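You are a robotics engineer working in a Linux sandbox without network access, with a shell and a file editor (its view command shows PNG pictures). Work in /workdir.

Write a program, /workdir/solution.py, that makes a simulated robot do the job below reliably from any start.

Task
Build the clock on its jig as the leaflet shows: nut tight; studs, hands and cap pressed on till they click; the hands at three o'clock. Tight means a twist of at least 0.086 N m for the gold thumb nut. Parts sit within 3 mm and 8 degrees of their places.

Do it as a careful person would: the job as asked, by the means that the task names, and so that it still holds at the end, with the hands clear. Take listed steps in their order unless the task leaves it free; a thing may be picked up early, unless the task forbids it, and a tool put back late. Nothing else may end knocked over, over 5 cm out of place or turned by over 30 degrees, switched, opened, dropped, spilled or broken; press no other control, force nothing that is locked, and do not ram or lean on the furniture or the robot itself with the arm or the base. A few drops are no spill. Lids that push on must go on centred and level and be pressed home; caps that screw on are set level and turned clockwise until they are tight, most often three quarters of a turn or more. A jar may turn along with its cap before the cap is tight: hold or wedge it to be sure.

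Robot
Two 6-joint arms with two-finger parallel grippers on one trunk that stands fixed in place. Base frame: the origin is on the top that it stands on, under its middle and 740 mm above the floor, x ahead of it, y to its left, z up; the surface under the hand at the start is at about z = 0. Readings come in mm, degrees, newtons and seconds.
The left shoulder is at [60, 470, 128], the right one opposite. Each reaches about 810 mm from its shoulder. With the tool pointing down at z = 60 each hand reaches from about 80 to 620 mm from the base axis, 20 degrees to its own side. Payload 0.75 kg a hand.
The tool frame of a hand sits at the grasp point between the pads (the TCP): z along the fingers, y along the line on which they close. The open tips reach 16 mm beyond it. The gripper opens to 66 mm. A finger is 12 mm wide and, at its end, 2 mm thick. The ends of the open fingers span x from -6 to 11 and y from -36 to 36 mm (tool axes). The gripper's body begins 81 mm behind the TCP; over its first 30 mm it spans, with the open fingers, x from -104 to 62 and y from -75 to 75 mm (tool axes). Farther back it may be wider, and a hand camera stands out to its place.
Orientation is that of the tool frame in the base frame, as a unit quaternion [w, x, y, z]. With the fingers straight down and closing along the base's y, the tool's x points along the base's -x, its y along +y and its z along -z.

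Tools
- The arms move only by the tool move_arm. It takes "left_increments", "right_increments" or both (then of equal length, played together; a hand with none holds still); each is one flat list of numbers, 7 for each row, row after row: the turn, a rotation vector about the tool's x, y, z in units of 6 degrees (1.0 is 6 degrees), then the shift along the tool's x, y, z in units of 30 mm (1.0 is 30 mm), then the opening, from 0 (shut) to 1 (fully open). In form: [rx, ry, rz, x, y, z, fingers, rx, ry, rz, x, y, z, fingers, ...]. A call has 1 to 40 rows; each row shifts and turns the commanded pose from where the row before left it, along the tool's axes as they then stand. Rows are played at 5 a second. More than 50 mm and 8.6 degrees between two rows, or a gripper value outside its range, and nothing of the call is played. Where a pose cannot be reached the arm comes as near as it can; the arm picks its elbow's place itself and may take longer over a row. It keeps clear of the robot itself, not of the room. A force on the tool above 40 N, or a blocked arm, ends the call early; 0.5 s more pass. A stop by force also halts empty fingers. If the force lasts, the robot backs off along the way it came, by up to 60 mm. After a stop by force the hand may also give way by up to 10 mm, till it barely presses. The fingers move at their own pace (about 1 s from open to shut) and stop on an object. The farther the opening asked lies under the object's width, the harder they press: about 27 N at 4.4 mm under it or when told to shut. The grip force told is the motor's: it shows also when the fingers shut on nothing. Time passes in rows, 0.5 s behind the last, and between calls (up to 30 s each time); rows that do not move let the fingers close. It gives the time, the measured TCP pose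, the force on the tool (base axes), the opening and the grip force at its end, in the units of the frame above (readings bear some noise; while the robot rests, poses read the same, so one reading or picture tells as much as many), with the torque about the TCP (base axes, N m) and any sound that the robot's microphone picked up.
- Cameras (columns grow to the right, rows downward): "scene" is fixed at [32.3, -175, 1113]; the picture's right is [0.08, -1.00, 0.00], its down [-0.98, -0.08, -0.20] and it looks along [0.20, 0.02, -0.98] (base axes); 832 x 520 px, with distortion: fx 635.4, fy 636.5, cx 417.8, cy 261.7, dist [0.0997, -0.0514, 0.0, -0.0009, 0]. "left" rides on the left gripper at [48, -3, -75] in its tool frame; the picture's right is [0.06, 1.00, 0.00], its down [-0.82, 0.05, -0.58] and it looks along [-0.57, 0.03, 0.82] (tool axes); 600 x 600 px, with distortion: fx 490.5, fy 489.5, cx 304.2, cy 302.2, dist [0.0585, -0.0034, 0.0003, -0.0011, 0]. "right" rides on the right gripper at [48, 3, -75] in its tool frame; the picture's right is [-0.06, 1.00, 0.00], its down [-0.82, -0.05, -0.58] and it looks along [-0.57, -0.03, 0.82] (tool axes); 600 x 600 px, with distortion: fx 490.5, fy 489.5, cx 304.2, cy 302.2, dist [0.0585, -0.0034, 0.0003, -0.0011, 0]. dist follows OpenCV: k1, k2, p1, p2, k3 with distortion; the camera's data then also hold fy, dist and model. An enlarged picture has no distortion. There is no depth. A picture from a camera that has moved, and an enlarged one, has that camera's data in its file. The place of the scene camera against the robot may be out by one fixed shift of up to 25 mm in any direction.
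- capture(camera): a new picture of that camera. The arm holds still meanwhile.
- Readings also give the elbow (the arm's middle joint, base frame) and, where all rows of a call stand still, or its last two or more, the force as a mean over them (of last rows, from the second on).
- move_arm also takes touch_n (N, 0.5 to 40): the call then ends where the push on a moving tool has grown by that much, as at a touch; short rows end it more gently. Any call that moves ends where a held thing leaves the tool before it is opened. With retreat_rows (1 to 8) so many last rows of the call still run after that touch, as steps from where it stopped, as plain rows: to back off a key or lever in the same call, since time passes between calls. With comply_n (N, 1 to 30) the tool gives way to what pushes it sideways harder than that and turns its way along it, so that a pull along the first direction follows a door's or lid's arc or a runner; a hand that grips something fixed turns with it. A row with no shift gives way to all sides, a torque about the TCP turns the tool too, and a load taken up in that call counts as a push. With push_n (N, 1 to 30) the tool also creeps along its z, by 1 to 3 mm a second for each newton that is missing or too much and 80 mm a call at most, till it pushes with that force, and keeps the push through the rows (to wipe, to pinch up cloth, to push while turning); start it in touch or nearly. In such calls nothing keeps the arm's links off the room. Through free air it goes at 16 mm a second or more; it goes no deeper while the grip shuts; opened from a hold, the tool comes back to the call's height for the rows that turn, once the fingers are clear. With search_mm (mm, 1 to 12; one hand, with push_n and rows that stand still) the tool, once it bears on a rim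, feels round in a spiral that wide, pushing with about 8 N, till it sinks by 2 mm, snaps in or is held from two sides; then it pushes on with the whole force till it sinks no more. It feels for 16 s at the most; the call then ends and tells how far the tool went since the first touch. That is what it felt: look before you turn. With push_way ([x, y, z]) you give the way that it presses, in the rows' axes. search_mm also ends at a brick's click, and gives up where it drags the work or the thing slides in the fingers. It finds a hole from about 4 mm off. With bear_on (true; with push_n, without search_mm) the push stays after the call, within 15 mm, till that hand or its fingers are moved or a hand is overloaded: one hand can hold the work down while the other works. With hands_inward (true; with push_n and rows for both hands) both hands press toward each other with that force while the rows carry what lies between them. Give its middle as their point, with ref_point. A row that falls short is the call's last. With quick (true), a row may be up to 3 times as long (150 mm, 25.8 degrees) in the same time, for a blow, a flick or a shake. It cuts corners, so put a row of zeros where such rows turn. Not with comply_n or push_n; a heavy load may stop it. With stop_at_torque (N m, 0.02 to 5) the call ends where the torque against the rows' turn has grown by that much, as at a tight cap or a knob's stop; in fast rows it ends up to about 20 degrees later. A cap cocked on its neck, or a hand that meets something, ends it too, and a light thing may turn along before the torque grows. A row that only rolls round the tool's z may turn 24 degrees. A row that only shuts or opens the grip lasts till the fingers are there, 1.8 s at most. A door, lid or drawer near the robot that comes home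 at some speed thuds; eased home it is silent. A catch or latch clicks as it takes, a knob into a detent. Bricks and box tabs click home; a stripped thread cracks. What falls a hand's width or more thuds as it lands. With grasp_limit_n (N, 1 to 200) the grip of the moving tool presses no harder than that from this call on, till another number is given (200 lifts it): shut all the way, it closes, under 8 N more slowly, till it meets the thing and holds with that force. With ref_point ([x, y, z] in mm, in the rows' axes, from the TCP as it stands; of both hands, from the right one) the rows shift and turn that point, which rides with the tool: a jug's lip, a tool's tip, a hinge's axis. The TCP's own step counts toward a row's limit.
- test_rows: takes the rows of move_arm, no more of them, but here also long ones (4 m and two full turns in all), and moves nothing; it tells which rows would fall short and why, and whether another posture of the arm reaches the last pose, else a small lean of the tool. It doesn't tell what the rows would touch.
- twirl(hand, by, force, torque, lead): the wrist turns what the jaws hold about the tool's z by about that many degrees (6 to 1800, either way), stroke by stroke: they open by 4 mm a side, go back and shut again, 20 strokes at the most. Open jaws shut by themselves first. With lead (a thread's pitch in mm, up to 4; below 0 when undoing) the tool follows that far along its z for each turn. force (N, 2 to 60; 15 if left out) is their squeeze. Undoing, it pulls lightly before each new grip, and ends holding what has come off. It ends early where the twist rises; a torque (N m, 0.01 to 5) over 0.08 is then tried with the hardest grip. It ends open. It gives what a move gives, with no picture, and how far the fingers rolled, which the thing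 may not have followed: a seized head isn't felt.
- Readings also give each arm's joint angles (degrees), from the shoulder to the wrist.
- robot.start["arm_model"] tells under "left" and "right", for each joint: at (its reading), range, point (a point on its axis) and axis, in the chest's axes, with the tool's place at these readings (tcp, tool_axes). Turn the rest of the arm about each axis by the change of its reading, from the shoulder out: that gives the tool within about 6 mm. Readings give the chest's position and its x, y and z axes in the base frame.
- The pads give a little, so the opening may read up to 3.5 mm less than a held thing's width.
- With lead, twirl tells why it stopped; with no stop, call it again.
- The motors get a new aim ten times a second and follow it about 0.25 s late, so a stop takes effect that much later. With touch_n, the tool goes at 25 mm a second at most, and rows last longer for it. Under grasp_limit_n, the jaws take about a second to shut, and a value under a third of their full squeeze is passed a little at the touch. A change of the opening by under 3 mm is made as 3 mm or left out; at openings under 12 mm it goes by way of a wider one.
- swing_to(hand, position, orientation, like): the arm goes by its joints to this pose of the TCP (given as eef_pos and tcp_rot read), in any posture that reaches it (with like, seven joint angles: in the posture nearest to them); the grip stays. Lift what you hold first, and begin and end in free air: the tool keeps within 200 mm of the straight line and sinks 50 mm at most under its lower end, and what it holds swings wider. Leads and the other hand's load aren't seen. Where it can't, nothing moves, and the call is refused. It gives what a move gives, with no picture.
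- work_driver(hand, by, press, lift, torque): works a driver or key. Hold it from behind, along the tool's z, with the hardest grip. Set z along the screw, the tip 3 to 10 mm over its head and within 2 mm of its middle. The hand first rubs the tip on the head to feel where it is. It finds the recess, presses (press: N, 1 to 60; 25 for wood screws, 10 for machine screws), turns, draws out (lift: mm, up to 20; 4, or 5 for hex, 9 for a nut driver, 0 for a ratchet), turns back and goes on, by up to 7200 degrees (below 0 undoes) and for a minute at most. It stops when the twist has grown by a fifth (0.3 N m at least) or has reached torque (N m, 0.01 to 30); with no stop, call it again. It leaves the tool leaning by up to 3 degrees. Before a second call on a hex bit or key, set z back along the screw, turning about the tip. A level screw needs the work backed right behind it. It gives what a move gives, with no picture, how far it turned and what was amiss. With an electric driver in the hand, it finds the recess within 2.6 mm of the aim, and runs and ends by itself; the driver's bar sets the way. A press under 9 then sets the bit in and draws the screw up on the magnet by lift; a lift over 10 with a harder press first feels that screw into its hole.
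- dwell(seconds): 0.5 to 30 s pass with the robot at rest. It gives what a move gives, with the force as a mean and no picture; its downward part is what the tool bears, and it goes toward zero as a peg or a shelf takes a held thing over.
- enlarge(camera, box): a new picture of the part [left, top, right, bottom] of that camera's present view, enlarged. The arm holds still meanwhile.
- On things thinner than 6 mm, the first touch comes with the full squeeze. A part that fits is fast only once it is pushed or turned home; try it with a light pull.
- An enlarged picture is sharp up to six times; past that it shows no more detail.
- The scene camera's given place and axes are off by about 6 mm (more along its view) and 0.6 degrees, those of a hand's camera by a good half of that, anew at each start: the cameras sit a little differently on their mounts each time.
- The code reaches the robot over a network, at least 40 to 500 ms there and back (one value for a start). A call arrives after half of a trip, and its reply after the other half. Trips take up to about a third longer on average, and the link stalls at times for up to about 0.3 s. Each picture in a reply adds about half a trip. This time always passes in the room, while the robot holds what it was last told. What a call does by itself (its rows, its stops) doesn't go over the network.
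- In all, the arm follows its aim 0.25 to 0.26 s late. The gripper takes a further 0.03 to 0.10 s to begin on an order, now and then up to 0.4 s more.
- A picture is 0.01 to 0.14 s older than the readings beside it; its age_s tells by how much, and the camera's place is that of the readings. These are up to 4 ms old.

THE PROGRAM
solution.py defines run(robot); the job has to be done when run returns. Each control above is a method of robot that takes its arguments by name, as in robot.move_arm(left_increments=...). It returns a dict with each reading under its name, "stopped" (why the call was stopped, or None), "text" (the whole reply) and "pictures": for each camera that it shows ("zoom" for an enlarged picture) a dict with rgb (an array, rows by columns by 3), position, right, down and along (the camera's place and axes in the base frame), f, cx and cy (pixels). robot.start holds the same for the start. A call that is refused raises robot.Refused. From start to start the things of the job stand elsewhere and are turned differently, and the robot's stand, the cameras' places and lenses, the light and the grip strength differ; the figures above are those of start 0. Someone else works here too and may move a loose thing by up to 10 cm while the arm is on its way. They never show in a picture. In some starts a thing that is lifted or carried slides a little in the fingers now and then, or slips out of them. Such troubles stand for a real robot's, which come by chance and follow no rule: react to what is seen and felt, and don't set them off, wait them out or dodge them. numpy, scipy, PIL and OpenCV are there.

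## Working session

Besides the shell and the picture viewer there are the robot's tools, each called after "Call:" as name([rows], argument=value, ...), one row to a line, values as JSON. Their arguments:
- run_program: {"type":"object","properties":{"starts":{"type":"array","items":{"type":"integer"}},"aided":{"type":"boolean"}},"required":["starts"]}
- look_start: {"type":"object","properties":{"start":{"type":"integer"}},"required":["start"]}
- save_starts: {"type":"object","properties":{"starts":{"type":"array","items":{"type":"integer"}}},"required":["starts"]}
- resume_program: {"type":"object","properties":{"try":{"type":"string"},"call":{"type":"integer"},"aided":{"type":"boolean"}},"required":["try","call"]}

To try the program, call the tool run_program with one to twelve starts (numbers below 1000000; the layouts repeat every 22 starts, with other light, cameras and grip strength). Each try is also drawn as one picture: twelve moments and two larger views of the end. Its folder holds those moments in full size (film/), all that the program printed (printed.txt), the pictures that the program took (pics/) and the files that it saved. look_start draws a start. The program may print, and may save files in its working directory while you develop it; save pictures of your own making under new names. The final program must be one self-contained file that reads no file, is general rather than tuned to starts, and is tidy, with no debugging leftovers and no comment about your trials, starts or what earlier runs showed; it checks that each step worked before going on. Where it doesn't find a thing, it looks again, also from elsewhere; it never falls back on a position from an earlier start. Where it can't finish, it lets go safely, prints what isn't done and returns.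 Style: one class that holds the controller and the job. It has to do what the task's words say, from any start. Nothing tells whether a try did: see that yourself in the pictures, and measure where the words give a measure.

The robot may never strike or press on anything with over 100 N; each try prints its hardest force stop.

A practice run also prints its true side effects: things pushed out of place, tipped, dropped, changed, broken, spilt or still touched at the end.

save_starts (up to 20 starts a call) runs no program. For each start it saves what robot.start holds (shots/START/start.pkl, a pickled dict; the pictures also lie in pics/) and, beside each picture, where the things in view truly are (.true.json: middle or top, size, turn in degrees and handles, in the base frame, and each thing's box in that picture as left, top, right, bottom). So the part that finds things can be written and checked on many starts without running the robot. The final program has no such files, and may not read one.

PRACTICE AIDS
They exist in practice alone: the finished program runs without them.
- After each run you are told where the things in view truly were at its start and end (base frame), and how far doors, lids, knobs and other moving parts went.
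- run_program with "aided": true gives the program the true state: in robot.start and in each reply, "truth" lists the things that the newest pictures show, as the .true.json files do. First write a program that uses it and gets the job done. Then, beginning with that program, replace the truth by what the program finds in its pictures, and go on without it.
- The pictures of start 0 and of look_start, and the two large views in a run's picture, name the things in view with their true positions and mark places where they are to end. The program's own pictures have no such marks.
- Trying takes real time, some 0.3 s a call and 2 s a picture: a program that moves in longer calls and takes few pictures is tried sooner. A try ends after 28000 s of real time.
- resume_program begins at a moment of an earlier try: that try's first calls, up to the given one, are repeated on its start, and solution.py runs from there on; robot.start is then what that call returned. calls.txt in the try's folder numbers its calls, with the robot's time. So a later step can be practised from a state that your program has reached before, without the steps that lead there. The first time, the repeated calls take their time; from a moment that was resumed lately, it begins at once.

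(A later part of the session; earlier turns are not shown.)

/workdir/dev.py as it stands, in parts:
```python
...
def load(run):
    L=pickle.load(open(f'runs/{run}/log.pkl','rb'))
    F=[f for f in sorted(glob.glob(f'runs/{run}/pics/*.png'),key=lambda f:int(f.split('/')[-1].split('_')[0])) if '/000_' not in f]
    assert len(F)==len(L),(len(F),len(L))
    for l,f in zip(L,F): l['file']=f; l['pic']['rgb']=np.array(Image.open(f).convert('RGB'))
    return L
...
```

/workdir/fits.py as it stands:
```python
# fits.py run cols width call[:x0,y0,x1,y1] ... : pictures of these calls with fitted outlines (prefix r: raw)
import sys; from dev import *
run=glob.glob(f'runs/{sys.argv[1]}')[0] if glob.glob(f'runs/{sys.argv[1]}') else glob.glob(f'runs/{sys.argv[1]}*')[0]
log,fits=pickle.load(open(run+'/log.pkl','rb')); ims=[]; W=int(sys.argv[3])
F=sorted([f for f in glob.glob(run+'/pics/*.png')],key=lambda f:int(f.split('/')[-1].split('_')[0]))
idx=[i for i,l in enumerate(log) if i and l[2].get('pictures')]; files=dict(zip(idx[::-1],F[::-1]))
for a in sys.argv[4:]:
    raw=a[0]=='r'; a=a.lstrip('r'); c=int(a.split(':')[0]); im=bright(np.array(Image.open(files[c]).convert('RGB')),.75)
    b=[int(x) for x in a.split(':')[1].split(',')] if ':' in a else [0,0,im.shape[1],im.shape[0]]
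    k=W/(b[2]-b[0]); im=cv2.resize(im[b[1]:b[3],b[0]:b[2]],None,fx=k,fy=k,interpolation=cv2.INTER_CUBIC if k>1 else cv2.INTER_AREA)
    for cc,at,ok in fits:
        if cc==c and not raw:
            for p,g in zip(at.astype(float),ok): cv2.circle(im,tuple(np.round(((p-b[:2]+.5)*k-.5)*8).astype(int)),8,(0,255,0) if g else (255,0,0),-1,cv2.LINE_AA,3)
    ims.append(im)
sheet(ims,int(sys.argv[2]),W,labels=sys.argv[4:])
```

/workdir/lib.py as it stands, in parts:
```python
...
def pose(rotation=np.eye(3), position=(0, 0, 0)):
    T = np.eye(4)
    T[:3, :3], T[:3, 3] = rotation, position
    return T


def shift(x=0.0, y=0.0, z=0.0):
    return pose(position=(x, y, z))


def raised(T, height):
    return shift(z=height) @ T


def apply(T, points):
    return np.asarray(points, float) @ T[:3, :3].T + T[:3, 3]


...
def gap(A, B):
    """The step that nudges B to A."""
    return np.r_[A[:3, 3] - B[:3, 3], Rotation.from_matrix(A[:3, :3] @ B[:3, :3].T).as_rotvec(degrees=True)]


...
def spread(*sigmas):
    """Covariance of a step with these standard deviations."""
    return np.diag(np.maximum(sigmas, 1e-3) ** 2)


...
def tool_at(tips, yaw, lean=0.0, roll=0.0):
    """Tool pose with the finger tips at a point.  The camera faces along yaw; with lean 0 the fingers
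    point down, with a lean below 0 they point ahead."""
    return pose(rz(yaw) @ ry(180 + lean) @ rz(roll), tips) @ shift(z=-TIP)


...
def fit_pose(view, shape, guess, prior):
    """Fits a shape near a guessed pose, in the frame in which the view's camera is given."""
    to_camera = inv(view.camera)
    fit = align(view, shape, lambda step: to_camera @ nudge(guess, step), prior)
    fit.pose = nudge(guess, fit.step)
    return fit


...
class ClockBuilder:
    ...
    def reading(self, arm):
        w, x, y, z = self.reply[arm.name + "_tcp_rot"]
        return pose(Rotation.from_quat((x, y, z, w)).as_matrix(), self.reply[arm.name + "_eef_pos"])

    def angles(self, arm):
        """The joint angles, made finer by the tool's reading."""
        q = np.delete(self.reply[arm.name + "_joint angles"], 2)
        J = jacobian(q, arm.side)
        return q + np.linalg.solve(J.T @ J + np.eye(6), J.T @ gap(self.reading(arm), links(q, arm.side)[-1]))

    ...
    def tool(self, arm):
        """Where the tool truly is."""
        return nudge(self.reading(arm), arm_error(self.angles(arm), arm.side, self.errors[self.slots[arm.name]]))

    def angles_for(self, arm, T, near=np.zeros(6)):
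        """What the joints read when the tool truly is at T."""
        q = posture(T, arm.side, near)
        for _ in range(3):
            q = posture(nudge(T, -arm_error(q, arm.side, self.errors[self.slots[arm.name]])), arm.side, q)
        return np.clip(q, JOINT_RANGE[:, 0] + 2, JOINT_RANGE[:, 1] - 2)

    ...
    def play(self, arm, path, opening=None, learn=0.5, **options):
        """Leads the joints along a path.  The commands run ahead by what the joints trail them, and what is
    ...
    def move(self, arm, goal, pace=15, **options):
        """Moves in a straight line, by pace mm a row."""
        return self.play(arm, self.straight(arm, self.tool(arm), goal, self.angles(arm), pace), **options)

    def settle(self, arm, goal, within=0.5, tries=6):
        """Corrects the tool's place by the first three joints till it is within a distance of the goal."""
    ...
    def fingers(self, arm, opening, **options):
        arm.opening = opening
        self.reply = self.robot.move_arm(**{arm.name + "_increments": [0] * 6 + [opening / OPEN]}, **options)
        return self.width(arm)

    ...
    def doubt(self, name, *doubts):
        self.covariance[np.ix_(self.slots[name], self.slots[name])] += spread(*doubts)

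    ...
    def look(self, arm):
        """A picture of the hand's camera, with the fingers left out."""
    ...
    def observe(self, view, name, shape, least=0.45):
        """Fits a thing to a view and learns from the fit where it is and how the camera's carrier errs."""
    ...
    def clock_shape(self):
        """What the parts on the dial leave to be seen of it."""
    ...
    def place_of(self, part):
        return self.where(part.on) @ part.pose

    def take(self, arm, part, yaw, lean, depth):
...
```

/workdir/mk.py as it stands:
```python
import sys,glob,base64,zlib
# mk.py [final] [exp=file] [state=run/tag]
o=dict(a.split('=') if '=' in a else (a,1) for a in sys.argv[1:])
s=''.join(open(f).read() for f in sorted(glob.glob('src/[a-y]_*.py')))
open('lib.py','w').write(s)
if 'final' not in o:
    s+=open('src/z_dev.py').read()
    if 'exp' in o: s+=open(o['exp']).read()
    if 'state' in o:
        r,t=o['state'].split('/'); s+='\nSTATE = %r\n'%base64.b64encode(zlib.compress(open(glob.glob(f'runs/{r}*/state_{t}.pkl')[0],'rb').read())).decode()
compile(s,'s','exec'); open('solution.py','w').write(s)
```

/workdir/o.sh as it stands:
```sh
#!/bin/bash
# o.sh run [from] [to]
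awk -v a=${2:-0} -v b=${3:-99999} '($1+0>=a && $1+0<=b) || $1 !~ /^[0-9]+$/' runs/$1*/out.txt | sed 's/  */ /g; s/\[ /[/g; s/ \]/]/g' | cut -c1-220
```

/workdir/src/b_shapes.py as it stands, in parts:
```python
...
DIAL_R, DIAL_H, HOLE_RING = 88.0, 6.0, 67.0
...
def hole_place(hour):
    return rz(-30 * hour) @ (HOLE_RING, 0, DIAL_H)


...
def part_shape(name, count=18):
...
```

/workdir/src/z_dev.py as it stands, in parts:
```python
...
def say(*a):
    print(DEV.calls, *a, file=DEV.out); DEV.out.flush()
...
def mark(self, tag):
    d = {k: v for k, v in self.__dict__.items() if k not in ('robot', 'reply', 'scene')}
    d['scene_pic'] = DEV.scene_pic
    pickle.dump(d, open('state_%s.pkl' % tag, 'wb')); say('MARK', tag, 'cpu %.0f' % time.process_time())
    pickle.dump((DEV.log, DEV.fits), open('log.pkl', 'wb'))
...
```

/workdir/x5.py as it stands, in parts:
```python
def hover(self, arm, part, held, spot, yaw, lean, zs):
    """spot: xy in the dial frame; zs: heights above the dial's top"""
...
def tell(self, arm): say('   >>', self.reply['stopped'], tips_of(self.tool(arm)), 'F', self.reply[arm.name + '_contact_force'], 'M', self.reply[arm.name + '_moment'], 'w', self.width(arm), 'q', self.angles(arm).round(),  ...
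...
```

```bash
cd /workdir && ./o.sh 016
```

```text
1 177s travel/park r n27 tips [301.7 -379.3 166.5] err [1.8 0.6 -3.5] 0.3 F [6 3 -1] w 65.8
2 178s travel/take r n6 tips [343.1 -372.6 54.8] err [1.4 -0.7 1.7] 0.1 F [1 0 4] w 65.8
3 see right mat True m0.86 n182 s1.2 [-0.4 -0.2 0.3 -0.3 0. -0.] [315.4 -392.7 -0.] y7.4 t0.0
4 181s take/main r n4 tips [344.3 -371. 33.9] err [1.5 -0. -0.1] 0.2 F [2 0 5] w 42.9
5 see right mat True m0.84 n157 s0.6 [-0.1 -0. 0.2 -0.1 0.1 -0.] [315.4 -392.7 -0.] y7.4 t0.0
5 part 0.8541666666666666 [0.25 0.13 -0. -0. 0. 0.]
6 182s take/main r n4 tips [343.8 -370.2 25.7] err [0.6 0.5 0.7] 0.3 F [2 1 4] w 42.9
7 183s take/main r n2 tips [342.7 -370.8 21.5] err [-0.4 -0. 0.4] 0.2 F [0 0 4] w 42.9
8 184s take/main r n2 tips [342.9 -370.7 18.6] err [-0.2 0.1 0.6] 0.2 F [1 1 5] w 42.9
9 see right mat True m0.87 n153 s0.8 [-0. 0.3 0. -0.1 -0.1 0.1] [315.4 -392.7 -0.] y7.4 t0.0
10 fingers 0 -> 27.3 27.2
10 grip [-0.75 -0.14 13.22]
11 188s take/main r n5 tips [342.6 -371.9 42.3] err [0. -0.7 0.] 0.2 F [1 0 -7] w 27.3
12 held 0.88 [0.45 0.03 0.07 0.23 -0.68 0.] [-0.29 0.03 13.29]
13 190s travel/hover r n9 tips [293.8 -189. 101.2] err [-0.3 -2.7 2.1] 0.2 F [0 1 4] w 27.3
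14 see right dial True m0.84 n290 s0.9 [1. -0.3 0.2 0. 0. 0.] [294.1 -186. 45.9] y-0.2 t0.1
14 held m0.84 [0. 0. -0.1 -0.2 -0.8 -0.] off [0.58 -3.33 52.34] tilt 1.8 yaw 17.2
15 192s hover/main r n5 tips [295.2 -186.9 89.6] err [1.2 -0.8 0.4] 0.3 F [0 0 4] w 27.3
16 see right dial True m0.83 n288 s0.9 [-0.2 -0. 0.1 -0.1 -0.1 0.1] [294.1 -186. 45.9] y-0.2 t0.1
16 held m0.92 [-0. -0.1 0. 0. -0.7 0.] off [1.25 -0.69 40.41] tilt 1.6 yaw 17.2
17 194s hover/main r n6 tips [294. -187.4 73.7] err [0. -1.3 -0.4] 0.2 F [1 -1 4] w 27.3
18 see right dial True m0.86 n274 s0.6 [0.2 -0. -0. -0. 0. 0.] [294.1 -186. 45.9] y-0.2 t0.1
18 held m0.92 [0.1 -0.1 -0.1 0. -0.2 0.] off [0.16 -1.43 24.63] tilt 1.2 yaw 17.2
19 196s hover/main r n4 tips [293.5 -186.7 63.3] err [-0.4 -0.4 -1.] 0.4 F [0 -1 4] w 27.3
20 see right dial True m0.88 n251 s1.0 [-0.2 0. 0. -0. -0.1 0.] [294.1 -186. 45.9] y-0.2 t0.1
20 held m0.65 [-0.1 -0.2 -0.2 0.3 -3.1 0.] off [-0.32 -0.48 14.22] tilt 3.5 yaw 17.2
21 198s main/run r n4 tips [294. -186.1 55.1] err [0.1 0.1 0.9] 0.2 F [0 1 5] w 27.3
22 see right dial True m0.88 n232 s0.5 [0. 0.2 0.2 -0. 0. -0.] [294.1 -186. 45.9] y-0.2 t0.1
22 held m0.96 [0.1 -0.1 -0.1 -0.2 -0.5 -0.] off [-0.1 -0.19 6.04] tilt 1.0 yaw 17.3
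23 fingers 40 -> 40.3 0.1
24 200s main/run r n2 tips [293. -187.1 72.3] err [0. 0. -1.] 0.2 F [0 1 -6] w 40.3
25 MARK washer cpu 3
26 203s travel/take r n12 tips [348. -423.4 49.2] err [-0.4 -0.3 0.3] 0.3 F [1 1 5] w 66.1
27 see right mat True m0.77 n180 s0.9 [-0.3 0. 0.4 -0.2 0. 0.] [315.4 -392.7 -0.] y7.4 t0.0
28 205s take/main r n4 tips [350.6 -423. 30.5] err [0.9 -0.4 0.5] 0.2 F [2 0 4] w 38.0
29 see right mat True m0.87 n97 s0.7 [-0.2 -0.1 -0. -0. -0. -0.1] [315.4 -392.7 -0.] y7.4 t0.0
29 part 0.8541666666666666 [-0.06 -0.07 0. -0. -0. -0.]
30 207s take/main r n4 tips [350.2 -422.9 20.6] err [0.6 -0.3 -0.4] 0.4 F [1 1 5] w 38.0
31 208s take/main r n2 tips [350. -422.3 17.1] err [0.5 0.4 0.] 0.2 F [2 0 4] w 38.0
32 209s take/main r n2 tips [349.4 -421.4 14.1] err [-0.2 1.2 0.1] 0.5 F [1 0 4] w 38.0
33 see right mat True m0.80 n84 s0.9 [-0.2 -0.1 0. -0.1 0.1 -0.1] [315.4 -392.7 -0.] y7.4 t0.0
34 fingers 0 -> 22.6 27.1
34 grip [-0.21 -1.71 17.94]
35 213s take/main r n5 tips [349.7 -421.1 37.5] err [1.2 0.1 -0.4] 0.2 F [0 0 -7] w 22.6
36 held 0.9615384615384616 [0.03 -0.06 0.23 -0.03 0.26 0.] [-0.18 -0.06 18.17]
37 216s travel/hover r n11 tips [294.5 -185.9 104.] err [0.5 0.2 0.1] 0.1 F [-1 -2 2] w 22.6
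38 see right dial True m0.84 n272 s0.5 [0.5 0.1 0.1 -0.1 0.1 0.] [294.1 -186. 45.9] y-0.3 t0.1
38 held m0.76 [-0. 0.1 -0. -0. -0.4 -0.] off [0.82 -0.13 49.88] tilt 0.2 yaw 27.9
39 218s hover/main r n4 tips [295.4 -184.3 94.] err [1.5 1.7 -0.1] 0.3 F [1 1 4] w 22.6
40 see right dial True m0.83 n258 s0.5 [0. -0.3 0. 0.1 -0.1 -0.] [294.1 -186. 45.9] y-0.3 t0.1
40 held m0.85 [-0.1 0. 0.2 -0.1 -0.2 0.] off [1.66 1.93 39.9] tilt 0.3 yaw 27.8
41 220s hover/main r n6 tips [293.9 -186.4 80.2] err [0. -0.4 1.1] 0.1 F [0 2 4] w 22.6
42 see right dial True m0.83 n268 s0.5 [-0.1 -0.1 0.1 0. -0. -0.] [294.1 -186. 45.9] y-0.3 t0.1
42 held m0.81 [0.1 0.1 -0.1 -0. -0. -0.] off [-0.14 -0.3 26.32] tilt 0.2 yaw 27.9
43 221s hover/main r n4 tips [293.9 -185.9 68.7] err [-0. 0.1 -0.4] 0.1 F [1 1 4] w 22.6
44 see right dial True m0.86 n245 s1.1 [0.3 0.2 0.1 -0. 0. 0.] [294.1 -186. 45.9] y-0.3 t0.1
44 held m1.00 [0.1 0. -0.1 -0. 0.4 0.] off [-0.06 -0.21 14.67] tilt 0.6 yaw 27.9
45 223s main/run r n2 tips [294.1 -186.2 64.3] err [0.2 -0.2 -0.7] 0.0 F [0 1 4] w 22.6
46 see right dial True m0.87 n239 s0.7 [-0.1 0. -0. 0. 0. -0.1] [294.1 -186. 45.9] y-0.3 t0.1
46 held m0.96 [0.1 0. -0.1 -0. 0.2 0.] off [0.04 -0.23 10.32] tilt 0.4 yaw 27.8
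47 224s main/run r n2 tips [294.7 -186.4 61.4] err [0.7 -0.4 -0.6] 0.3 F [0 1 4] w 22.6
48 see right dial True m0.86 n238 s0.8 [0.2 0. -0. -0. -0. 0.1] [294.1 -186. 45.9] y-0.3 t0.1
48 held m0.88 [0.1 0. -0.1 -0. 0.2 0.] off [0.79 -0.49 7.38] tilt 0.2 yaw 27.7
48 MARK nut cpu 6
49 !! twirl the arm has no room for the strokes ['fingers rolled: 153.0', 'strokes: 5', 'stopped: the arm has no room for the strokes']
49 >> the arm has no room for the strokes [295.15 -186.58 59.55] F [2.2, 3.4, 3.3] M [-0.29, 0.06, 0.09] w 22.9 q [50. 8. 110. 2. 61. 175.] 253s
49 time_s: 252.8
left_eef_pos: [308.9, 383.6, 187.6]
left_tcp_rot: [0.008, 0.18, 0.984, 0.009]
left_contact_force: [-0.7, 0.1, -0.5]
left_moment: [0.03, -0.02, 0.02]
left_gripper_width: 66.1
left_gripper_force: 0.1
left_joint angles: [20.1, -17.9, 0.0, 116.4, -1.2, 80.9, -0.5]
left_elbow: [27.0, 482.0, 432.1]
right_eef_pos: [293.0, -181.8, 75.8]
right_tcp_rot: [-0.014, 0.89, 0.456, 0.003]
right_contact_force: [2.2, 3.4, 3.3]
right_moment: [-0.29, 0.06, 0.09]
right_gripper_width: 22.9
right_gripper_force: 12.9
right_joint angles: [50.3, 8.3, 0.0, 109.7, 1.5, 61.0, 175.3]
right_elbow: [124.9, -391.2, 416.0]
chest position: [-0.1, -0.2, 127.9]
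chest axes: [[1.0, 0.0, 0.0], [0.0, 1.0, 0.0], [0.0, 0.0, 1.0]]
fingers rolled: 153.0
strokes: 5
stopped: the arm has no room for the strokes
51 fingers 40 -> 39.7 0.0
51 >> None [296.42 -187.78 59.25] F [-2.0, -2.8, -0.7] M [0.2, -0.13, -0.02] w 39.7 q [50. 8. 110. 2. 61. 175.] 254s
52 MARK end cpu 6
```

```bash
cd /workdir && python3 fits.py 016 4 330 5 12 22 r25 36 48 r50 r52; python3 -c "
import pickle
log,_=pickle.load(open('runs/016_start0/log.pkl','rb'))
for l in log[46:]: print(l[0],l[2].get('right_joint angles'), l[2].get('right_moment'))
"; tail -8 runs/016*/calls.txt
```

```text
capture None None
move_arm [50.8, 8.6, 0.0, 108.9, 0.9, 60.5, 3.0] [-0.14, 0.19, -0.05]
capture None None
twirl [50.3, 8.3, 0.0, 109.7, 1.5, 61.0, 175.3] [-0.29, 0.06, 0.09]
capture None None
move_arm [50.0, 8.3, 0.0, 109.7, 1.6, 61.0, 175.4] [0.2, -0.13, -0.02]
capture None None
198 222.7 s move_arm
199 222.8 s capture
200 224.0 s move_arm
201 224.1 s capture
202 252.8 s twirl
203 252.9 s capture
204 254.1 s move_arm
205 254.2 s capture
```

View /workdir/v/a.png

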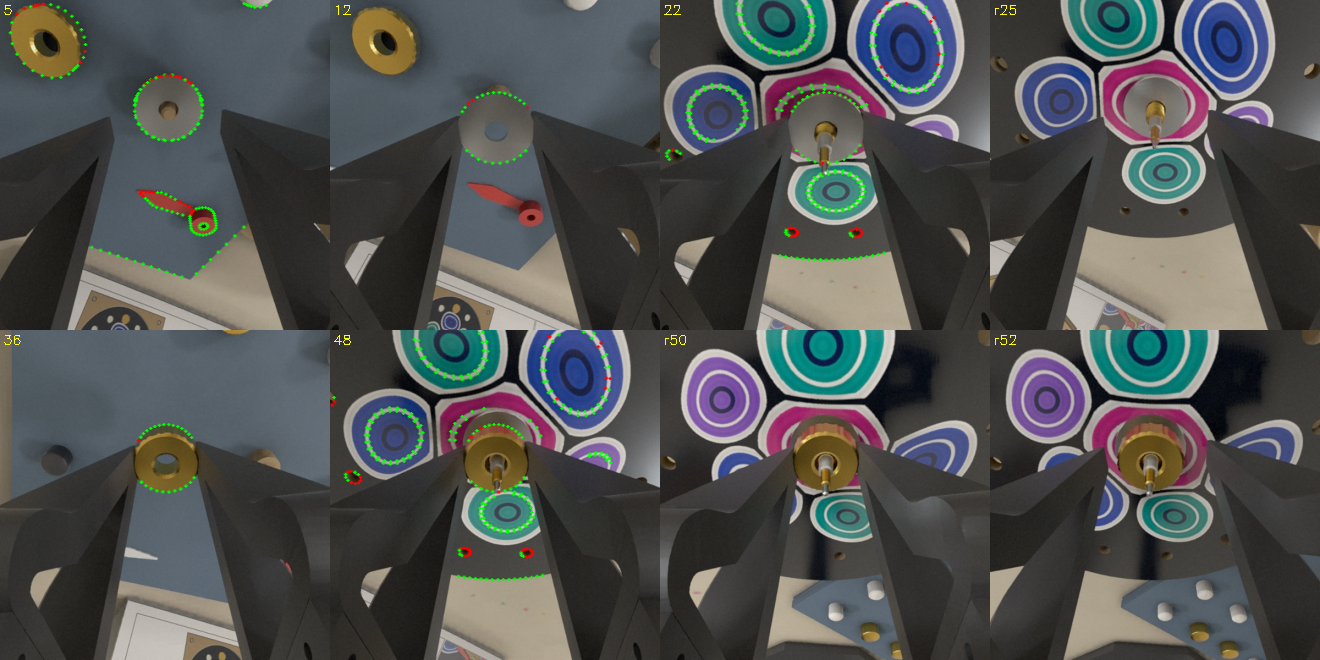

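```bash
cd /workdir && sed -n '1,/^def tell/p' x5.py > xc.py && cat xc.py > x6.py && cat >> x6.py <<'E'
def main(self):
    R = self.right
    for by in (60, 90, 150, 240, 360, 360, 360):
        self.reply = self.robot.twirl(hand='right', by=by, lead=1.25, torque=0.12); tell(self, R)
        self.look(R)
        if self.reply['stopped']: break
E
python3 mk.py exp=x6.py state=016_start0/nut
```

```text
(no output)
```

Call:
resume_program(try="016_start0", call=201)

```text
start 0: the program ran to its end; ended at 458 s after 14 calls; force stops 0; side effects: none; picture: runs/017_start0/film.png
truly, at the start (base frame, mm): clock movement middle [436.0, 119.0, 30.0], turned -3.0 degrees; poured dial middle [261.0, -19.0, 43.0], turned -41.0 degrees; rubber washer middle [340.0, -316.0, 22.0], turned 98.0 degrees; steel washer middle [347.0, -369.0, 21.0], turned 98.0 degrees; gold thumb nut middle [354.0, -421.0, 16.0], turned 98.0 degrees; gold stud middle [261.0, -472.0, 14.0], turned 98.0 degrees; gold stud middle [300.0, -418.0, 14.0], turned 98.0 degrees; gold stud middle [203.0, -383.0, 14.0], turned 98.0 degrees; gold stud middle [209.0, -430.0, 14.0], turned 98.0 degrees; pearl stud middle [196.0, -335.0, 14.0], turned 98.0 degrees; pearl stud middle [248.0, -376.0, 14.0], turned 98.0 degrees; pearl stud middle [216.0, -478.0, 14.0], turned 98.0 degrees; pearl stud middle [288.0, -323.0, 14.0], turned 98.0 degrees; pearl stud middle [255.0, -424.0, 14.0], turned 98.0 degrees; pearl stud middle [307.0, -465.0, 14.0], turned 98.0 degrees; pearl stud middle [294.0, -370.0, 14.0], turned 98.0 degrees
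truly, at the end (base frame, mm): clock movement middle [311.0, -185.0, 56.0], turned -90.0 degrees; poured dial middle [298.0, -185.0, 49.0], turned -90.0 degrees; steel washer middle [298.0, -185.0, 53.0], turned 109.0 degrees; gold thumb nut middle [298.0, -185.0, 61.0], turned 151.0 degrees; gold stud middle [300.0, -418.0, 14.0], turned 98.0 degrees; gold stud middle [203.0, -383.0, 14.0], turned 98.0 degrees; pearl stud middle [196.0, -335.0, 14.0], turned 98.0 degrees; pearl stud middle [307.0, -466.0, 14.0], turned 98.0 degrees; pearl stud middle [242.0, -329.0, 14.0], turned 98.0 degrees; short hour hand middle [397.0, -327.0, 15.0], turned -82.0 degrees; long minute hand middle [440.0, -420.0, 15.0], turned 8.0 degrees; black end cap middle [390.0, -460.0, 16.0], turned 98.0 degrees; dial rest middle [261.0, -19.0, 20.0], turned 114.0 degrees; blue tile middle [298.0, 370.0, 5.0], turned 88.0 degrees; blue tile middle [383.0, 370.0, 5.0], turned 92.0 degrees; teal tile middle [298.0, 289.0, 5.0], turned 90.0 degrees
```

```bash
cd /workdir && ./o.sh 017
```

```text
1 !! twirl None ['fingers rolled: 60.0', 'strokes: 1']
1 >> None [292.24 -184.29 59.16] F [0.3, -0.8, 2.7] M [-0.18, 0.2, -0.01] w 35.7 q [51. 9. 109. 1. 60. 63.] 231s
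3 !! twirl None ['fingers rolled: 90.0', 'strokes: 2']
3 >> None [296.11 -181.93 58.05] F [2.7, 3.0, 1.2] M [-0.17, 0.17, 0.05] w 35.7 q [51. 9. 109. 1. 60. 153.] 239s
5 !! twirl the arm has no room for the strokes ['fingers rolled: 3.0', 'strokes: 3', 'stopped: the arm has no room for the strokes']
5 >> the arm has no room for the strokes [296.71 -184.39 58.73] F [-0.6, 0.2, 1.9] M [-0.27, 0.04, 0.05] w 23.2 q [50. 9. 109. 2. 61. 175.] 263s
7 !! twirl the arm has no room for the strokes ['fingers rolled: 17.0', 'strokes: 3', 'stopped: the arm has no room for the strokes']
7 >> the arm has no room for the strokes [293.58 -184.13 59.1] F [-1.0, -0.6, -0.2] M [-0.12, 0.03, 0.06] w 23.2 q [50. 9. 109. 1. 61. 122.] 291s
9 !! twirl the arm has no room for the strokes ['fingers rolled: 165.0', 'strokes: 5', 'stopped: the arm has no room for the strokes']
9 >> the arm has no room for the strokes [295.75 -184.49 60.86] F [-1.1, -0.4, -0.1] M [0.2, -0.2, 0.02] w 22.9 q [50. 9. 109. 2. 62. 160.] 337s
11 !! twirl None ['fingers rolled: 360.0', 'strokes: 4']
11 >> None [294.04 -186.56 60.58] F [-1.2, -2.1, 2.0] M [-0.01, 0.03, -0.01] w 66.1 q [51. 10. 108. 2. 62. -21.] 403s
13 !! twirl None ['fingers rolled: 360.0', 'strokes: 6']
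13 >> None [290.15 -187.49 60.56] F [0.6, 0.2, -1.8] M [0.05, -0.17, 0.07] w 55.7 q [50. 9. 108. 2. 63. 37.] 458s
14 MARK end cpu 1
```

```bash
cd /workdir && cat xc.py > x6.py && cat >> x6.py <<'E'
def main(self):
    R = self.right
    nut = [p for p in self.parts if p.name == 'nut'][0]; nut.on, nut.pose = 'dial', shift(z=DIAL_H + 6.5)
    def grip(yaw, dz=0): return tool_at(apply(self.place_of(nut), (0, 0, 2.5 + dz)), yaw)
    def see():
        view = self.look(R); self.observe(view, 'dial', self.clock_shape())
        fit = fit_pose(view, part_shape('nut'), self.place_of(nut), spread(.1, .1, 2, 0, 0, 0)); nut.pose = raised(nut.pose, fit.step[2])
        say('  nut z %.2f m%.2f' % (nut.pose[2, 3] - DIAL_H, fit.match))
    start = 50
    for stroke in range(7):
        done = False
        for a in np.arange(start, -100, -80):
            path = [self.angles(R)]
            for yaw in np.arange(a, a - 80, -5) - 5: path.append(self.angles_for(R, grip(yaw, (yaw - start) / 360), path[-1]))
            ok = self.play(R, path[1:], learn=0, stop_at_torque=0.08); say('    M', self.reply['right_moment'], self.angles(R)[5].round(1))
            if not ok: done = True; break
        if done: break
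        self.fingers(R, 38); start = 210
        path = [self.angles(R)]
        for yaw in np.arange(-110, 211, 8): path.append(self.angles_for(R, grip(yaw), path[-1]))
        self.play(R, path[1:]); see(); self.settle(R, grip(210), 0.8); self.fingers(R, 0)
    mark(self, 'tight')
    for k in range(10):
        q = self.angles(R); self.play(R, [q + (0, 0, 0, 0, 0, 2), q + (0, 0, 0, 0, 0, 4)], learn=0); say('    M', self.reply['right_moment'], self.angles(R)[5].round(1))
    self.fingers(R, 38); see()
E
python3 mk.py exp=x6.py state=016_start0/nut
```

```text
(no output)
```

Call:
resume_program(try="016_start0", call=201)

```text
start 0: the program ran to its end; ended at 467 s after 91 calls; force stops 0; side effects: none; picture: runs/018_start0/film.png
truly, at the start (base frame, mm): clock movement middle [436.0, 119.0, 30.0], turned -3.0 degrees; poured dial middle [261.0, -19.0, 43.0], turned -41.0 degrees; rubber washer middle [340.0, -316.0, 22.0], turned 98.0 degrees; steel washer middle [347.0, -369.0, 21.0], turned 98.0 degrees; gold thumb nut middle [354.0, -421.0, 16.0], turned 98.0 degrees; gold stud middle [261.0, -472.0, 14.0], turned 98.0 degrees; gold stud middle [300.0, -418.0, 14.0], turned 98.0 degrees; gold stud middle [203.0, -383.0, 14.0], turned 98.0 degrees; gold stud middle [209.0, -430.0, 14.0], turned 98.0 degrees; pearl stud middle [196.0, -335.0, 14.0], turned 98.0 degrees; pearl stud middle [248.0, -376.0, 14.0], turned 98.0 degrees; pearl stud middle [216.0, -478.0, 14.0], turned 98.0 degrees; pearl stud middle [288.0, -323.0, 14.0], turned 98.0 degrees; pearl stud middle [255.0, -424.0, 14.0], turned 98.0 degrees; pearl stud middle [307.0, -465.0, 14.0], turned 98.0 degrees; pearl stud middle [294.0, -370.0, 14.0], turned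 98.0 degrees
truly, at the end (base frame, mm): clock movement middle [311.0, -185.0, 56.0], turned -90.0 degrees; poured dial middle [298.0, -185.0, 49.0], turned -90.0 degrees; steel washer middle [298.0, -185.0, 53.0], turned 109.0 degrees; gold thumb nut middle [298.0, -185.0, 59.0], turned 164.0 degrees; gold stud middle [261.0, -472.0, 14.0], turned 98.0 degrees; gold stud middle [300.0, -418.0, 14.0], turned 98.0 degrees; gold stud middle [203.0, -383.0, 14.0], turned 98.0 degrees; pearl stud middle [196.0, -335.0, 14.0], turned 98.0 degrees; pearl stud middle [307.0, -466.0, 14.0], turned 98.0 degrees; pearl stud middle [242.0, -329.0, 14.0], turned 98.0 degrees; short hour hand middle [397.0, -327.0, 15.0], turned -82.0 degrees; long minute hand middle [440.0, -420.0, 15.0], turned 8.0 degrees; black end cap middle [390.0, -460.0, 16.0], turned 98.0 degrees; dial rest middle [261.0, -19.0, 20.0], turned 114.0 degrees; blue tile middle [298.0, 370.0, 5.0], turned 88.0 degrees; blue tile middle [383.0, 370.0, 5.0], turned 92.0 degrees
```

```bash
cd /workdir && ./o.sh 018 | grep -v settle
```

```text
1 230s main/run r n16 tips [293.8 -187. 59.9] err [-0.2 -1.3 -0.8] 0.3 F [8 10 -4] w 22.6
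1 M [-0.21, 0.1, 0.07] 81.8
2 234s main/run r n16 tips [294.4 -186.3 59.4] err [0.4 -0.5 -1.] 0.2 F [4 5 -3] w 22.6
2 M [0.07, -0.02, 0.07] 162.1
3 fingers 38 -> 37.7 0.0
5 245s main/run r n41 tips [293. -186.2 60.6] err [-1. -0.4 -0.3] 0.3 F [7 9 -1] w 37.7
6 see right dial True m0.91 n242 s1.7 [-0.3 0. 0.1 0.1 -0.5 0.5] [294.1 -186. 45.9] y-0.4 t0.1
6 nut z 5.17 m0.60
9 fingers 0 -> 22.6 26.7
10 255s main/run r n16 tips [295.7 -186.4 60.3] err [1.6 -0.6 0.9] 0.2 F [-6 -9 0] w 22.6
10 M [-0.01, -0.03, -0.05] -76.2
11 262s main/run r n16 tips [294.8 -186.4 60.3] err [0.7 -0.5 1.2] 0.3 F [2 3 1] w 22.6
11 M [-0.17, 0.22, 0.0] 3.2
12 268s main/run r n16 tips [294.2 -186.2 60.] err [0.1 -0.3 1.1] 0.2 F [7 9 -1] w 22.6
12 M [-0.1, 0.25, -0.05] 82.4
13 274s main/run r n16 tips [295.1 -186.1 59.8] err [0.9 -0.2 1.1] 0.2 F [5 6 -2] w 22.6
13 M [0.03, -0.13, 0.09] 162.3
14 fingers 38 -> 38.6 0.0
16 284s main/run r n41 tips [293.1 -186.5 58.9] err [-0.9 -0.5 -0.7] 0.2 F [2 2 -4] w 38.6
17 see right dial True m0.91 n240 s1.5 [0.5 -0.8 -0.4 0. 0.1 -0.3] [294.1 -186. 45.8] y-0.3 t0.1
17 nut z 5.79 m0.48
24 fingers 0 -> 22.9 27.3
25 296s main/run r n16 tips [294.7 -185.8 60.1] err [0.3 0.3 0.2] 0.6 F [-7 -9 0] w 22.9
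25 M [0.14, -0.09, 0.04] -77.3
26 300s main/run r n16 tips [294.2 -186. 60.7] err [-0.1 -0. 1.] 0.2 F [0 0 0] w 22.9
26 M [-0.02, 0.17, -0.01] 2.9
27 305s main/run r n16 tips [294.7 -185.6 59.9] err [0.6 0.4 0.5] 0.1 F [5 6 0] w 22.9
27 M [0.32, -0.19, -0.01] 82.0
28 310s main/run r n16 tips [294.4 -185.9 59.8] err [0.2 -0. 0.5] 0.2 F [4 3 -1] w 22.9
28 M [0.15, -0.17, 0.0] 162.3
29 fingers 38 -> 38.0 0.0
31 321s main/run r n41 tips [295.6 -185.3 60.] err [1.4 0.7 -0.2] 0.2 F [4 6 -1] w 38.0
32 see right dial True m0.89 n244 s2.3 [-0.2 -0.9 -0.4 0.1 -0.5 0.6] [294.1 -186. 45.8] y-0.4 t0.1
32 nut z 4.79 m0.56
34 fingers 0 -> 22.6 26.4
35 330s main/run r n16 tips [295.2 -186.3 58.3] err [0.8 -0.4 -0.6] 0.4 F [-7 -9 -1] w 22.6
35 M [0.2, -0.13, 0.02] -76.0
36 335s main/run r n16 tips [294.7 -186.4 59.2] err [0.5 -0.5 0.5] 0.4 F [0 -1 -2] w 22.6
36 M [-0.05, 0.14, -0.03] 3.3
37 340s main/run r n16 tips [293.8 -185.8 57.9] err [-0.4 0.1 -0.5] 0.1 F [5 7 -3] w 22.6
37 M [-0.14, 0.01, 0.06] 82.3
38 344s main/run r n16 tips [294.3 -185.7 57.9] err [0.1 0.2 -0.3] 0.1 F [8 9 -1] w 22.6
38 M [-0.11, 0.17, -0.01] 162.6
39 fingers 38 -> 38.6 0.0
41 354s main/run r n41 tips [294.4 -187.1 58.9] err [0.2 -1.2 -0.1] 0.2 F [2 2 -3] w 38.6
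42 see right dial True m0.91 n246 s0.8 [0.6 -0.6 -0.2 0.1 0. -0.] [294.2 -186. 45.8] y-0.4 t0.1
42 nut z 4.57 m0.54
45 fingers 0 -> 22.6 27.4
46 362s main/run r n16 tips [294.8 -186.1 57.9] err [0.4 0. -0.7] 0.3 F [-4 -7 -2] w 22.6
46 M [0.03, -0.06, 0.05] -76.6
47 366s main/run r n16 tips [294.3 -186.4 58.6] err [-0. -0.3 0.2] 0.3 F [-5 -6 -2] w 22.6
47 M [0.06, -0.1, 0.04] 2.8
48 372s main/run r n16 tips [293.7 -186.1 57.6] err [-0.5 -0.1 -0.5] 0.1 F [4 4 -4] w 22.6
48 M [0.21, -0.1, -0.03] 82.3
49 378s main/run r n16 tips [294.3 -185.9 57.8] err [0.1 0.1 -0.2] 0.2 F [6 6 -2] w 22.6
49 M [0.0, 0.1, -0.02] 162.5
50 fingers 38 -> 37.7 0.1
52 389s main/run r n41 tips [293.9 -185.5 56.9] err [-0.2 0.5 -2.] 0.3 F [6 8 0] w 37.7
53 see right dial True m0.91 n232 s1.0 [0.3 0.3 0.2 0.1 0.1 -0.2] [294.2 -186. 45.8] y-0.4 t0.1
53 nut z 2.86 m0.48
55 fingers 0 -> 22.9 27.2
56 398s main/run r n16 tips [294.4 -185.1 56.9] err [0.3 1. -0.1] 0.6 F [-5 -6 0] w 22.9
56 M [0.03, -0.15, 0.08] -77.3
57 401s main/run r n16 tips [294.3 -186.3 58.2] err [0.2 -0.3 1.5] 0.2 F [-3 -3 0] w 22.9
57 M [0.09, -0.11, 0.08] 2.8
58 405s main/run r n16 tips [294.3 -187.2 56.8] err [0.2 -1.1 0.3] 0.2 F [6 9 1] w 22.9
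58 M [-0.22, 0.02, 0.09] 81.9
59 409s main/run r n16 tips [294.2 -186.3 56.8] err [0. -0.2 0.5] 0.2 F [5 5 0] w 22.9
59 M [-0.02, 0.12, 0.01] 162.5
60 fingers 38 -> 38.0 0.1
62 420s main/run r n41 tips [294.8 -188.1 57.7] err [0.7 -2.1 0.6] 0.1 F [2 2 -2] w 38.0
63 see right dial True m0.90 n243 s1.3 [0.5 -0.1 -0. 0.1 0.3 -0.3] [294.2 -186. 45.8] y-0.4 t0.1
63 nut z 2.20 m0.38
67 fingers 0 -> 22.6 27.0
68 428s main/run r n16 tips [293.9 -185.4 56.3] err [-0.4 0.7 0.1] 0.3 F [-7 -7 0] w 22.6
68 M [0.08, -0.08, 0.05] -77.0
69 432s main/run r n16 tips [294. -186.3 57.1] err [-0.3 -0.3 1.1] 0.2 F [0 0 0] w 22.6
69 M [0.05, -0.12, 0.02] 3.0
70 436s main/run r n16 tips [294.2 -186.7 56.5] err [-0. -0.7 0.7] 0.4 F [5 7 -4] w 22.6
70 M [0.22, -0.18, -0.02] 82.5
71 441s main/run r n16 tips [293.7 -186.4 56.] err [-0.5 -0.5 0.4] 0.3 F [8 8 0] w 22.6
71 M [-0.14, 0.07, 0.05] 162.1
72 fingers 38 -> 38.6 0.0
74 452s main/run r n41 tips [294. -186.6 57.7] err [-0.2 -0.7 1.3] 0.1 F [1 2 -2] w 38.6
75 see right dial True m0.91 n234 s0.8 [0.3 -0. -0. 0.1 0.1 -0.2] [294.2 -186. 45.8] y-0.4 t0.1
75 nut z 1.63 m0.50
79 fingers 0 -> 22.6 27.3
79 MARK tight cpu 7
80 457s main/run r n2 tips [293.9 -186.1 56.5] err [-0.2 0.1 0.1] 0.2 F [4 5 0] w 22.6
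80 M [-0.2, 0.21, 0.02] -153.8
81 458s main/run r n2 tips [294. -186.1 56.4] err [-0. 0.2 -0.1] 0.4 F [3 3 -1] w 22.6
81 M [-0.14, 0.18, 0.01] -150.1
82 459s main/run r n2 tips [294.1 -186.2 56.5] err [0. 0.1 0.1] 0.4 F [3 3 -2] w 22.6
82 M [-0.16, 0.21, 0.06] -146.5
83 460s main/run r n2 tips [294.1 -186.1 56.5] err [-0.1 0.3 0.] 0.2 F [4 6 0] w 22.6
83 M [-0.14, 0.2, 0.01] -142.7
84 461s main/run r n2 tips [294. -186.4 56.5] err [-0.2 -0.1 -0.] 0.1 F [7 8 0] w 22.6
84 M [-0.18, 0.26, 0.01] -138.5
85 462s main/run r n2 tips [294. -186.4 56.5] err [-0.1 0.3 0.] 0.1 F [7 8 0] w 22.6
85 M [-0.15, 0.28, -0.02] -134.5
86 463s main/run r n2 tips [294.2 -186.4 56.4] err [0.1 0.2 -0.1] 0.1 F [7 8 2] w 22.6
86 M [-0.23, 0.3, -0.01] -130.4
87 464s main/run r n2 tips [294.2 -186.1 56.3] err [0. 0.5 -0.1] 0.2 F [4 5 0] w 22.6
87 M [-0.19, 0.26, -0.04] -126.5
88 465s main/run r n2 tips [294.2 -186.1 56.3] err [-0.1 0.2 0.] 0.3 F [4 5 0] w 22.6
88 M [-0.19, 0.27, -0.03] -122.6
89 466s main/run r n2 tips [294.2 -186.1 56.3] err [-0. 0.2 0.] 0.2 F [4 5 -1] w 22.6
89 M [-0.17, 0.28, 0.0] -118.8
90 fingers 38 -> 37.7 0.1
91 see right dial True m0.86 n213 s0.8 [-0.1 -0. 0.2 -0. 0. -0.2] [294.2 -186. 45.7] y-0.3 t0.1
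91 nut z 0.96 m0.46
91 MARK end cpu 7
```

```bash
cd /workdir && cat xc.py > x6.py && cat >> x6.py <<'E'
def main(self):
    R = self.right
    nut = [p for p in self.parts if p.name == 'nut'][0]; nut.on, nut.pose = 'dial', shift(z=DIAL_H + 2)
    def grip(yaw, dz=0): return tool_at(apply(self.place_of(nut), (0, 0, 2.5 + dz)), yaw)
    def tq():
        m = self.reply['right_moment']; z = self.reading(R)[:3, 2]
        lag = gap(R.command, self.reading(R))[3:] @ z
        self.reply = self.robot.dwell(seconds=1)
        say('    Mz %.3f mean %.3f lag %.2f q6 %.1f' % (z @ m, z @ self.reply['right_moment'], lag, self.angles(R)[5]))
    self.fingers(R, 0)
    for a in np.arange(170, -100, -20):
        path = [self.angles(R)]
        for yaw in np.arange(a, a - 20, -4) - 4: path.append(self.angles_for(R, grip(yaw), path[-1]))
        ok = self.play(R, path[1:], learn=0, stop_at_torque=0.08); tq()
        if not ok: break
    mark(self, 'tight')
    for k in range(14):
        q = self.angles(R); self.play(R, [q + (0, 0, 0, 0, 0, 2), q + (0, 0, 0, 0, 0, 5)], learn=0); tq()
    self.fingers(R, 38); self.look(R)
E
python3 mk.py exp=x6.py state=018_start0/end
```

```text
(no output)
```

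Call:
resume_program(try="018_start0", call=292)

```text
start 0: the program ran to its end; ended at 538 s after 49 calls; force stops 0; side effects: none; picture: runs/019_start0/film.png
truly, at the start (base frame, mm): clock movement middle [436.0, 119.0, 30.0], turned -3.0 degrees; poured dial middle [261.0, -19.0, 43.0], turned -41.0 degrees; rubber washer middle [340.0, -316.0, 22.0], turned 98.0 degrees; steel washer middle [347.0, -369.0, 21.0], turned 98.0 degrees; gold thumb nut middle [354.0, -421.0, 16.0], turned 98.0 degrees; gold stud middle [261.0, -472.0, 14.0], turned 98.0 degrees; gold stud middle [300.0, -418.0, 14.0], turned 98.0 degrees; gold stud middle [203.0, -383.0, 14.0], turned 98.0 degrees; gold stud middle [209.0, -430.0, 14.0], turned 98.0 degrees; pearl stud middle [196.0, -335.0, 14.0], turned 98.0 degrees; pearl stud middle [248.0, -376.0, 14.0], turned 98.0 degrees; pearl stud middle [216.0, -478.0, 14.0], turned 98.0 degrees; pearl stud middle [288.0, -323.0, 14.0], turned 98.0 degrees; pearl stud middle [255.0, -424.0, 14.0], turned 98.0 degrees; pearl stud middle [307.0, -465.0, 14.0], turned 98.0 degrees; pearl stud middle [294.0, -370.0, 14.0], turned 98.0 degrees
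truly, at the end (base frame, mm): clock movement middle [311.0, -185.0, 57.0], turned -90.0 degrees; poured dial middle [299.0, -184.0, 49.0], turned -90.0 degrees; steel washer middle [299.0, -184.0, 53.0], turned 108.0 degrees; gold thumb nut middle [298.0, -185.0, 59.0], turned 21.0 degrees; gold stud middle [261.0, -472.0, 14.0], turned 98.0 degrees; gold stud middle [300.0, -418.0, 14.0], turned 98.0 degrees; gold stud middle [203.0, -383.0, 14.0], turned 98.0 degrees; pearl stud middle [196.0, -335.0, 14.0], turned 98.0 degrees; pearl stud middle [307.0, -466.0, 14.0], turned 98.0 degrees; pearl stud middle [294.0, -370.0, 14.0], turned 98.0 degrees; pearl stud middle [242.0, -329.0, 14.0], turned 98.0 degrees; short hour hand middle [397.0, -327.0, 15.0], turned -82.0 degrees; long minute hand middle [440.0, -420.0, 15.0], turned 8.0 degrees; black end cap middle [390.0, -460.0, 16.0], turned 98.0 degrees; blue tile middle [298.0, 370.0, 5.0], turned 88.0 degrees; dial rest middle [261.0, -19.0, 20.0], turned 114.0 degrees
```

```bash
cd /workdir && ./o.sh 019 | grep -v main/run
```

```text
1 fingers 0 -> 22.6 27.3
3 Mz -0.059 mean -0.046 lag 0.45 q6 -97.3
5 Mz -0.027 mean -0.059 lag 0.19 q6 -76.7
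7 Mz -0.060 mean -0.084 lag 0.57 q6 -56.8
9 Mz -0.031 mean 0.039 lag 0.38 q6 -36.7
11 Mz -0.123 mean -0.074 lag 1.00 q6 -17.4
13 Mz -0.119 mean -0.121 lag 1.31 q6 2.4
15 Mz -0.244 mean -0.204 lag 1.51 q6 22.0
17 Mz -0.234 mean -0.135 lag 1.85 q6 41.7
18 !! move_arm stopped in row 3 (right hand): the torque grew by the amount asked; the commanded pose is now the measured one ['stopped in row 3 (right hand): the torque grew by the amount asked; the commanded pose is no
19 Mz 0.068 mean 0.039 lag 0.00 q6 48.6
19 MARK tight cpu 1
21 Mz -0.244 mean -0.214 lag 1.88 q6 52.5
23 Mz -0.270 mean -0.243 lag 2.34 q6 55.7
25 Mz -0.272 mean -0.183 lag 1.97 q6 59.3
27 Mz -0.117 mean -0.149 lag 1.72 q6 62.9
29 Mz -0.122 mean -0.093 lag 1.39 q6 67.0
31 Mz -0.049 mean 0.001 lag 0.72 q6 71.6
33 Mz -0.092 mean -0.135 lag 1.49 q6 75.4
35 Mz -0.194 mean -0.168 lag 1.76 q6 79.2
37 Mz -0.217 mean -0.145 lag 2.24 q6 82.6
39 Mz -0.243 mean -0.245 lag 2.29 q6 85.8
41 Mz -0.115 mean -0.167 lag 1.77 q6 89.4
43 Mz -0.067 mean -0.080 lag 1.06 q6 93.7
45 Mz -0.126 mean -0.110 lag 1.70 q6 97.3
47 Mz -0.192 mean -0.171 lag 1.82 q6 100.8
48 fingers 38 -> 38.3 0.2
49 MARK end cpu 1
```

```bash
cd /workdir && cat xc.py > x6.py && cat >> x6.py <<'E'
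def main(self):
    R = self.right
    self.move(R, raised(self.tool(R), 20)); self.doubt('dial', 1, 1, .5, .3, .3, .5)
    for name, hour, yaw in (('gold stud', 3, 70), ('pearl stud', 4, 60)):
        part = max([p for p in self.parts if p.name == name and p.on == 'mat'], key=lambda p: p.pose[0, 3])
        held = self.take(R, part, 20, 0, 4)
        goal, see = hover(self, R, part, held, hole_place(hour), yaw, 0, (25, 14, 10, 7))
        mark(self, 'over%d' % hour)
        for z in (4, 1, -2, -5, -8, -11):
            self.move(R, goal(z), 3, learn=0); see()
        self.fingers(R, 30); self.move(R, raised(self.tool(R), 15)); view = self.look(R)
        part.on, part.pose = 'dial', pose(position=hole_place(hour))
        self.observe(view, 'dial', self.clock_shape())
        fit = fit_pose(view, part_shape(name), self.place_of(part), spread(.1, .1, 2, 0, 0, 0)); say('stud', fit.match, fit.step)
E
python3 mk.py exp=x6.py state=019_start0/end
```

```text
(no output)
```

Call:
resume_program(try="019_start0", call=341)

```text
start 0: the program ran to its end; ended at 604 s after 69 calls; force stops 0; side effects: none; picture: runs/020_start0/film.png
truly, at the start (base frame, mm): clock movement middle [436.0, 119.0, 30.0], turned -3.0 degrees; poured dial middle [261.0, -19.0, 43.0], turned -41.0 degrees; rubber washer middle [340.0, -316.0, 22.0], turned 98.0 degrees; steel washer middle [347.0, -369.0, 21.0], turned 98.0 degrees; gold thumb nut middle [354.0, -421.0, 16.0], turned 98.0 degrees; gold stud middle [261.0, -472.0, 14.0], turned 98.0 degrees; gold stud middle [300.0, -418.0, 14.0], turned 98.0 degrees; gold stud middle [203.0, -383.0, 14.0], turned 98.0 degrees; gold stud middle [209.0, -430.0, 14.0], turned 98.0 degrees; pearl stud middle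 [196.0, -335.0, 14.0], turned 98.0 degrees; pearl stud middle [248.0, -376.0, 14.0], turned 98.0 degrees; pearl stud middle [216.0, -478.0, 14.0], turned 98.0 degrees; pearl stud middle [288.0, -323.0, 14.0], turned 98.0 degrees; pearl stud middle [255.0, -424.0, 14.0], turned 98.0 degrees; pearl stud middle [307.0, -465.0, 14.0], turned 98.0 degrees; pearl stud middle [294.0, -370.0, 14.0], turned 98.0 degrees
truly, at the end (base frame, mm): clock movement middle [311.0, -185.0, 57.0], turned -90.0 degrees; poured dial middle [299.0, -184.0, 49.0], turned -90.0 degrees; steel washer middle [299.0, -185.0, 53.0], turned 109.0 degrees; gold thumb nut middle [298.0, -185.0, 59.0], turned 21.0 degrees; gold stud middle [261.0, -472.0, 14.0], turned 98.0 degrees; gold stud middle [299.0, -251.0, 55.0], turned 147.0 degrees; gold stud middle [203.0, -383.0, 14.0], turned 98.0 degrees; pearl stud middle [196.0, -335.0, 14.0], turned 98.0 degrees; pearl stud middle [265.0, -242.0, 55.0], turned 137.0 degrees; pearl stud middle [307.0, -465.0, 14.0], turned 98.0 degrees; short hour hand middle [397.0, -326.0, 15.0], turned -82.0 degrees; long minute hand middle [440.0, -420.0, 15.0], turned 8.0 degrees; black end cap middle [390.0, -460.0, 16.0], turned 98.0 degrees; parts board middle [320.0, -391.0, 13.0], turned -82.0 degrees; blue tile middle [298.0, 370.0, 5.0], turned 88.0 degrees; blue tile middle [383.0, 370.0, 5.0], turned 92.0 degrees
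```

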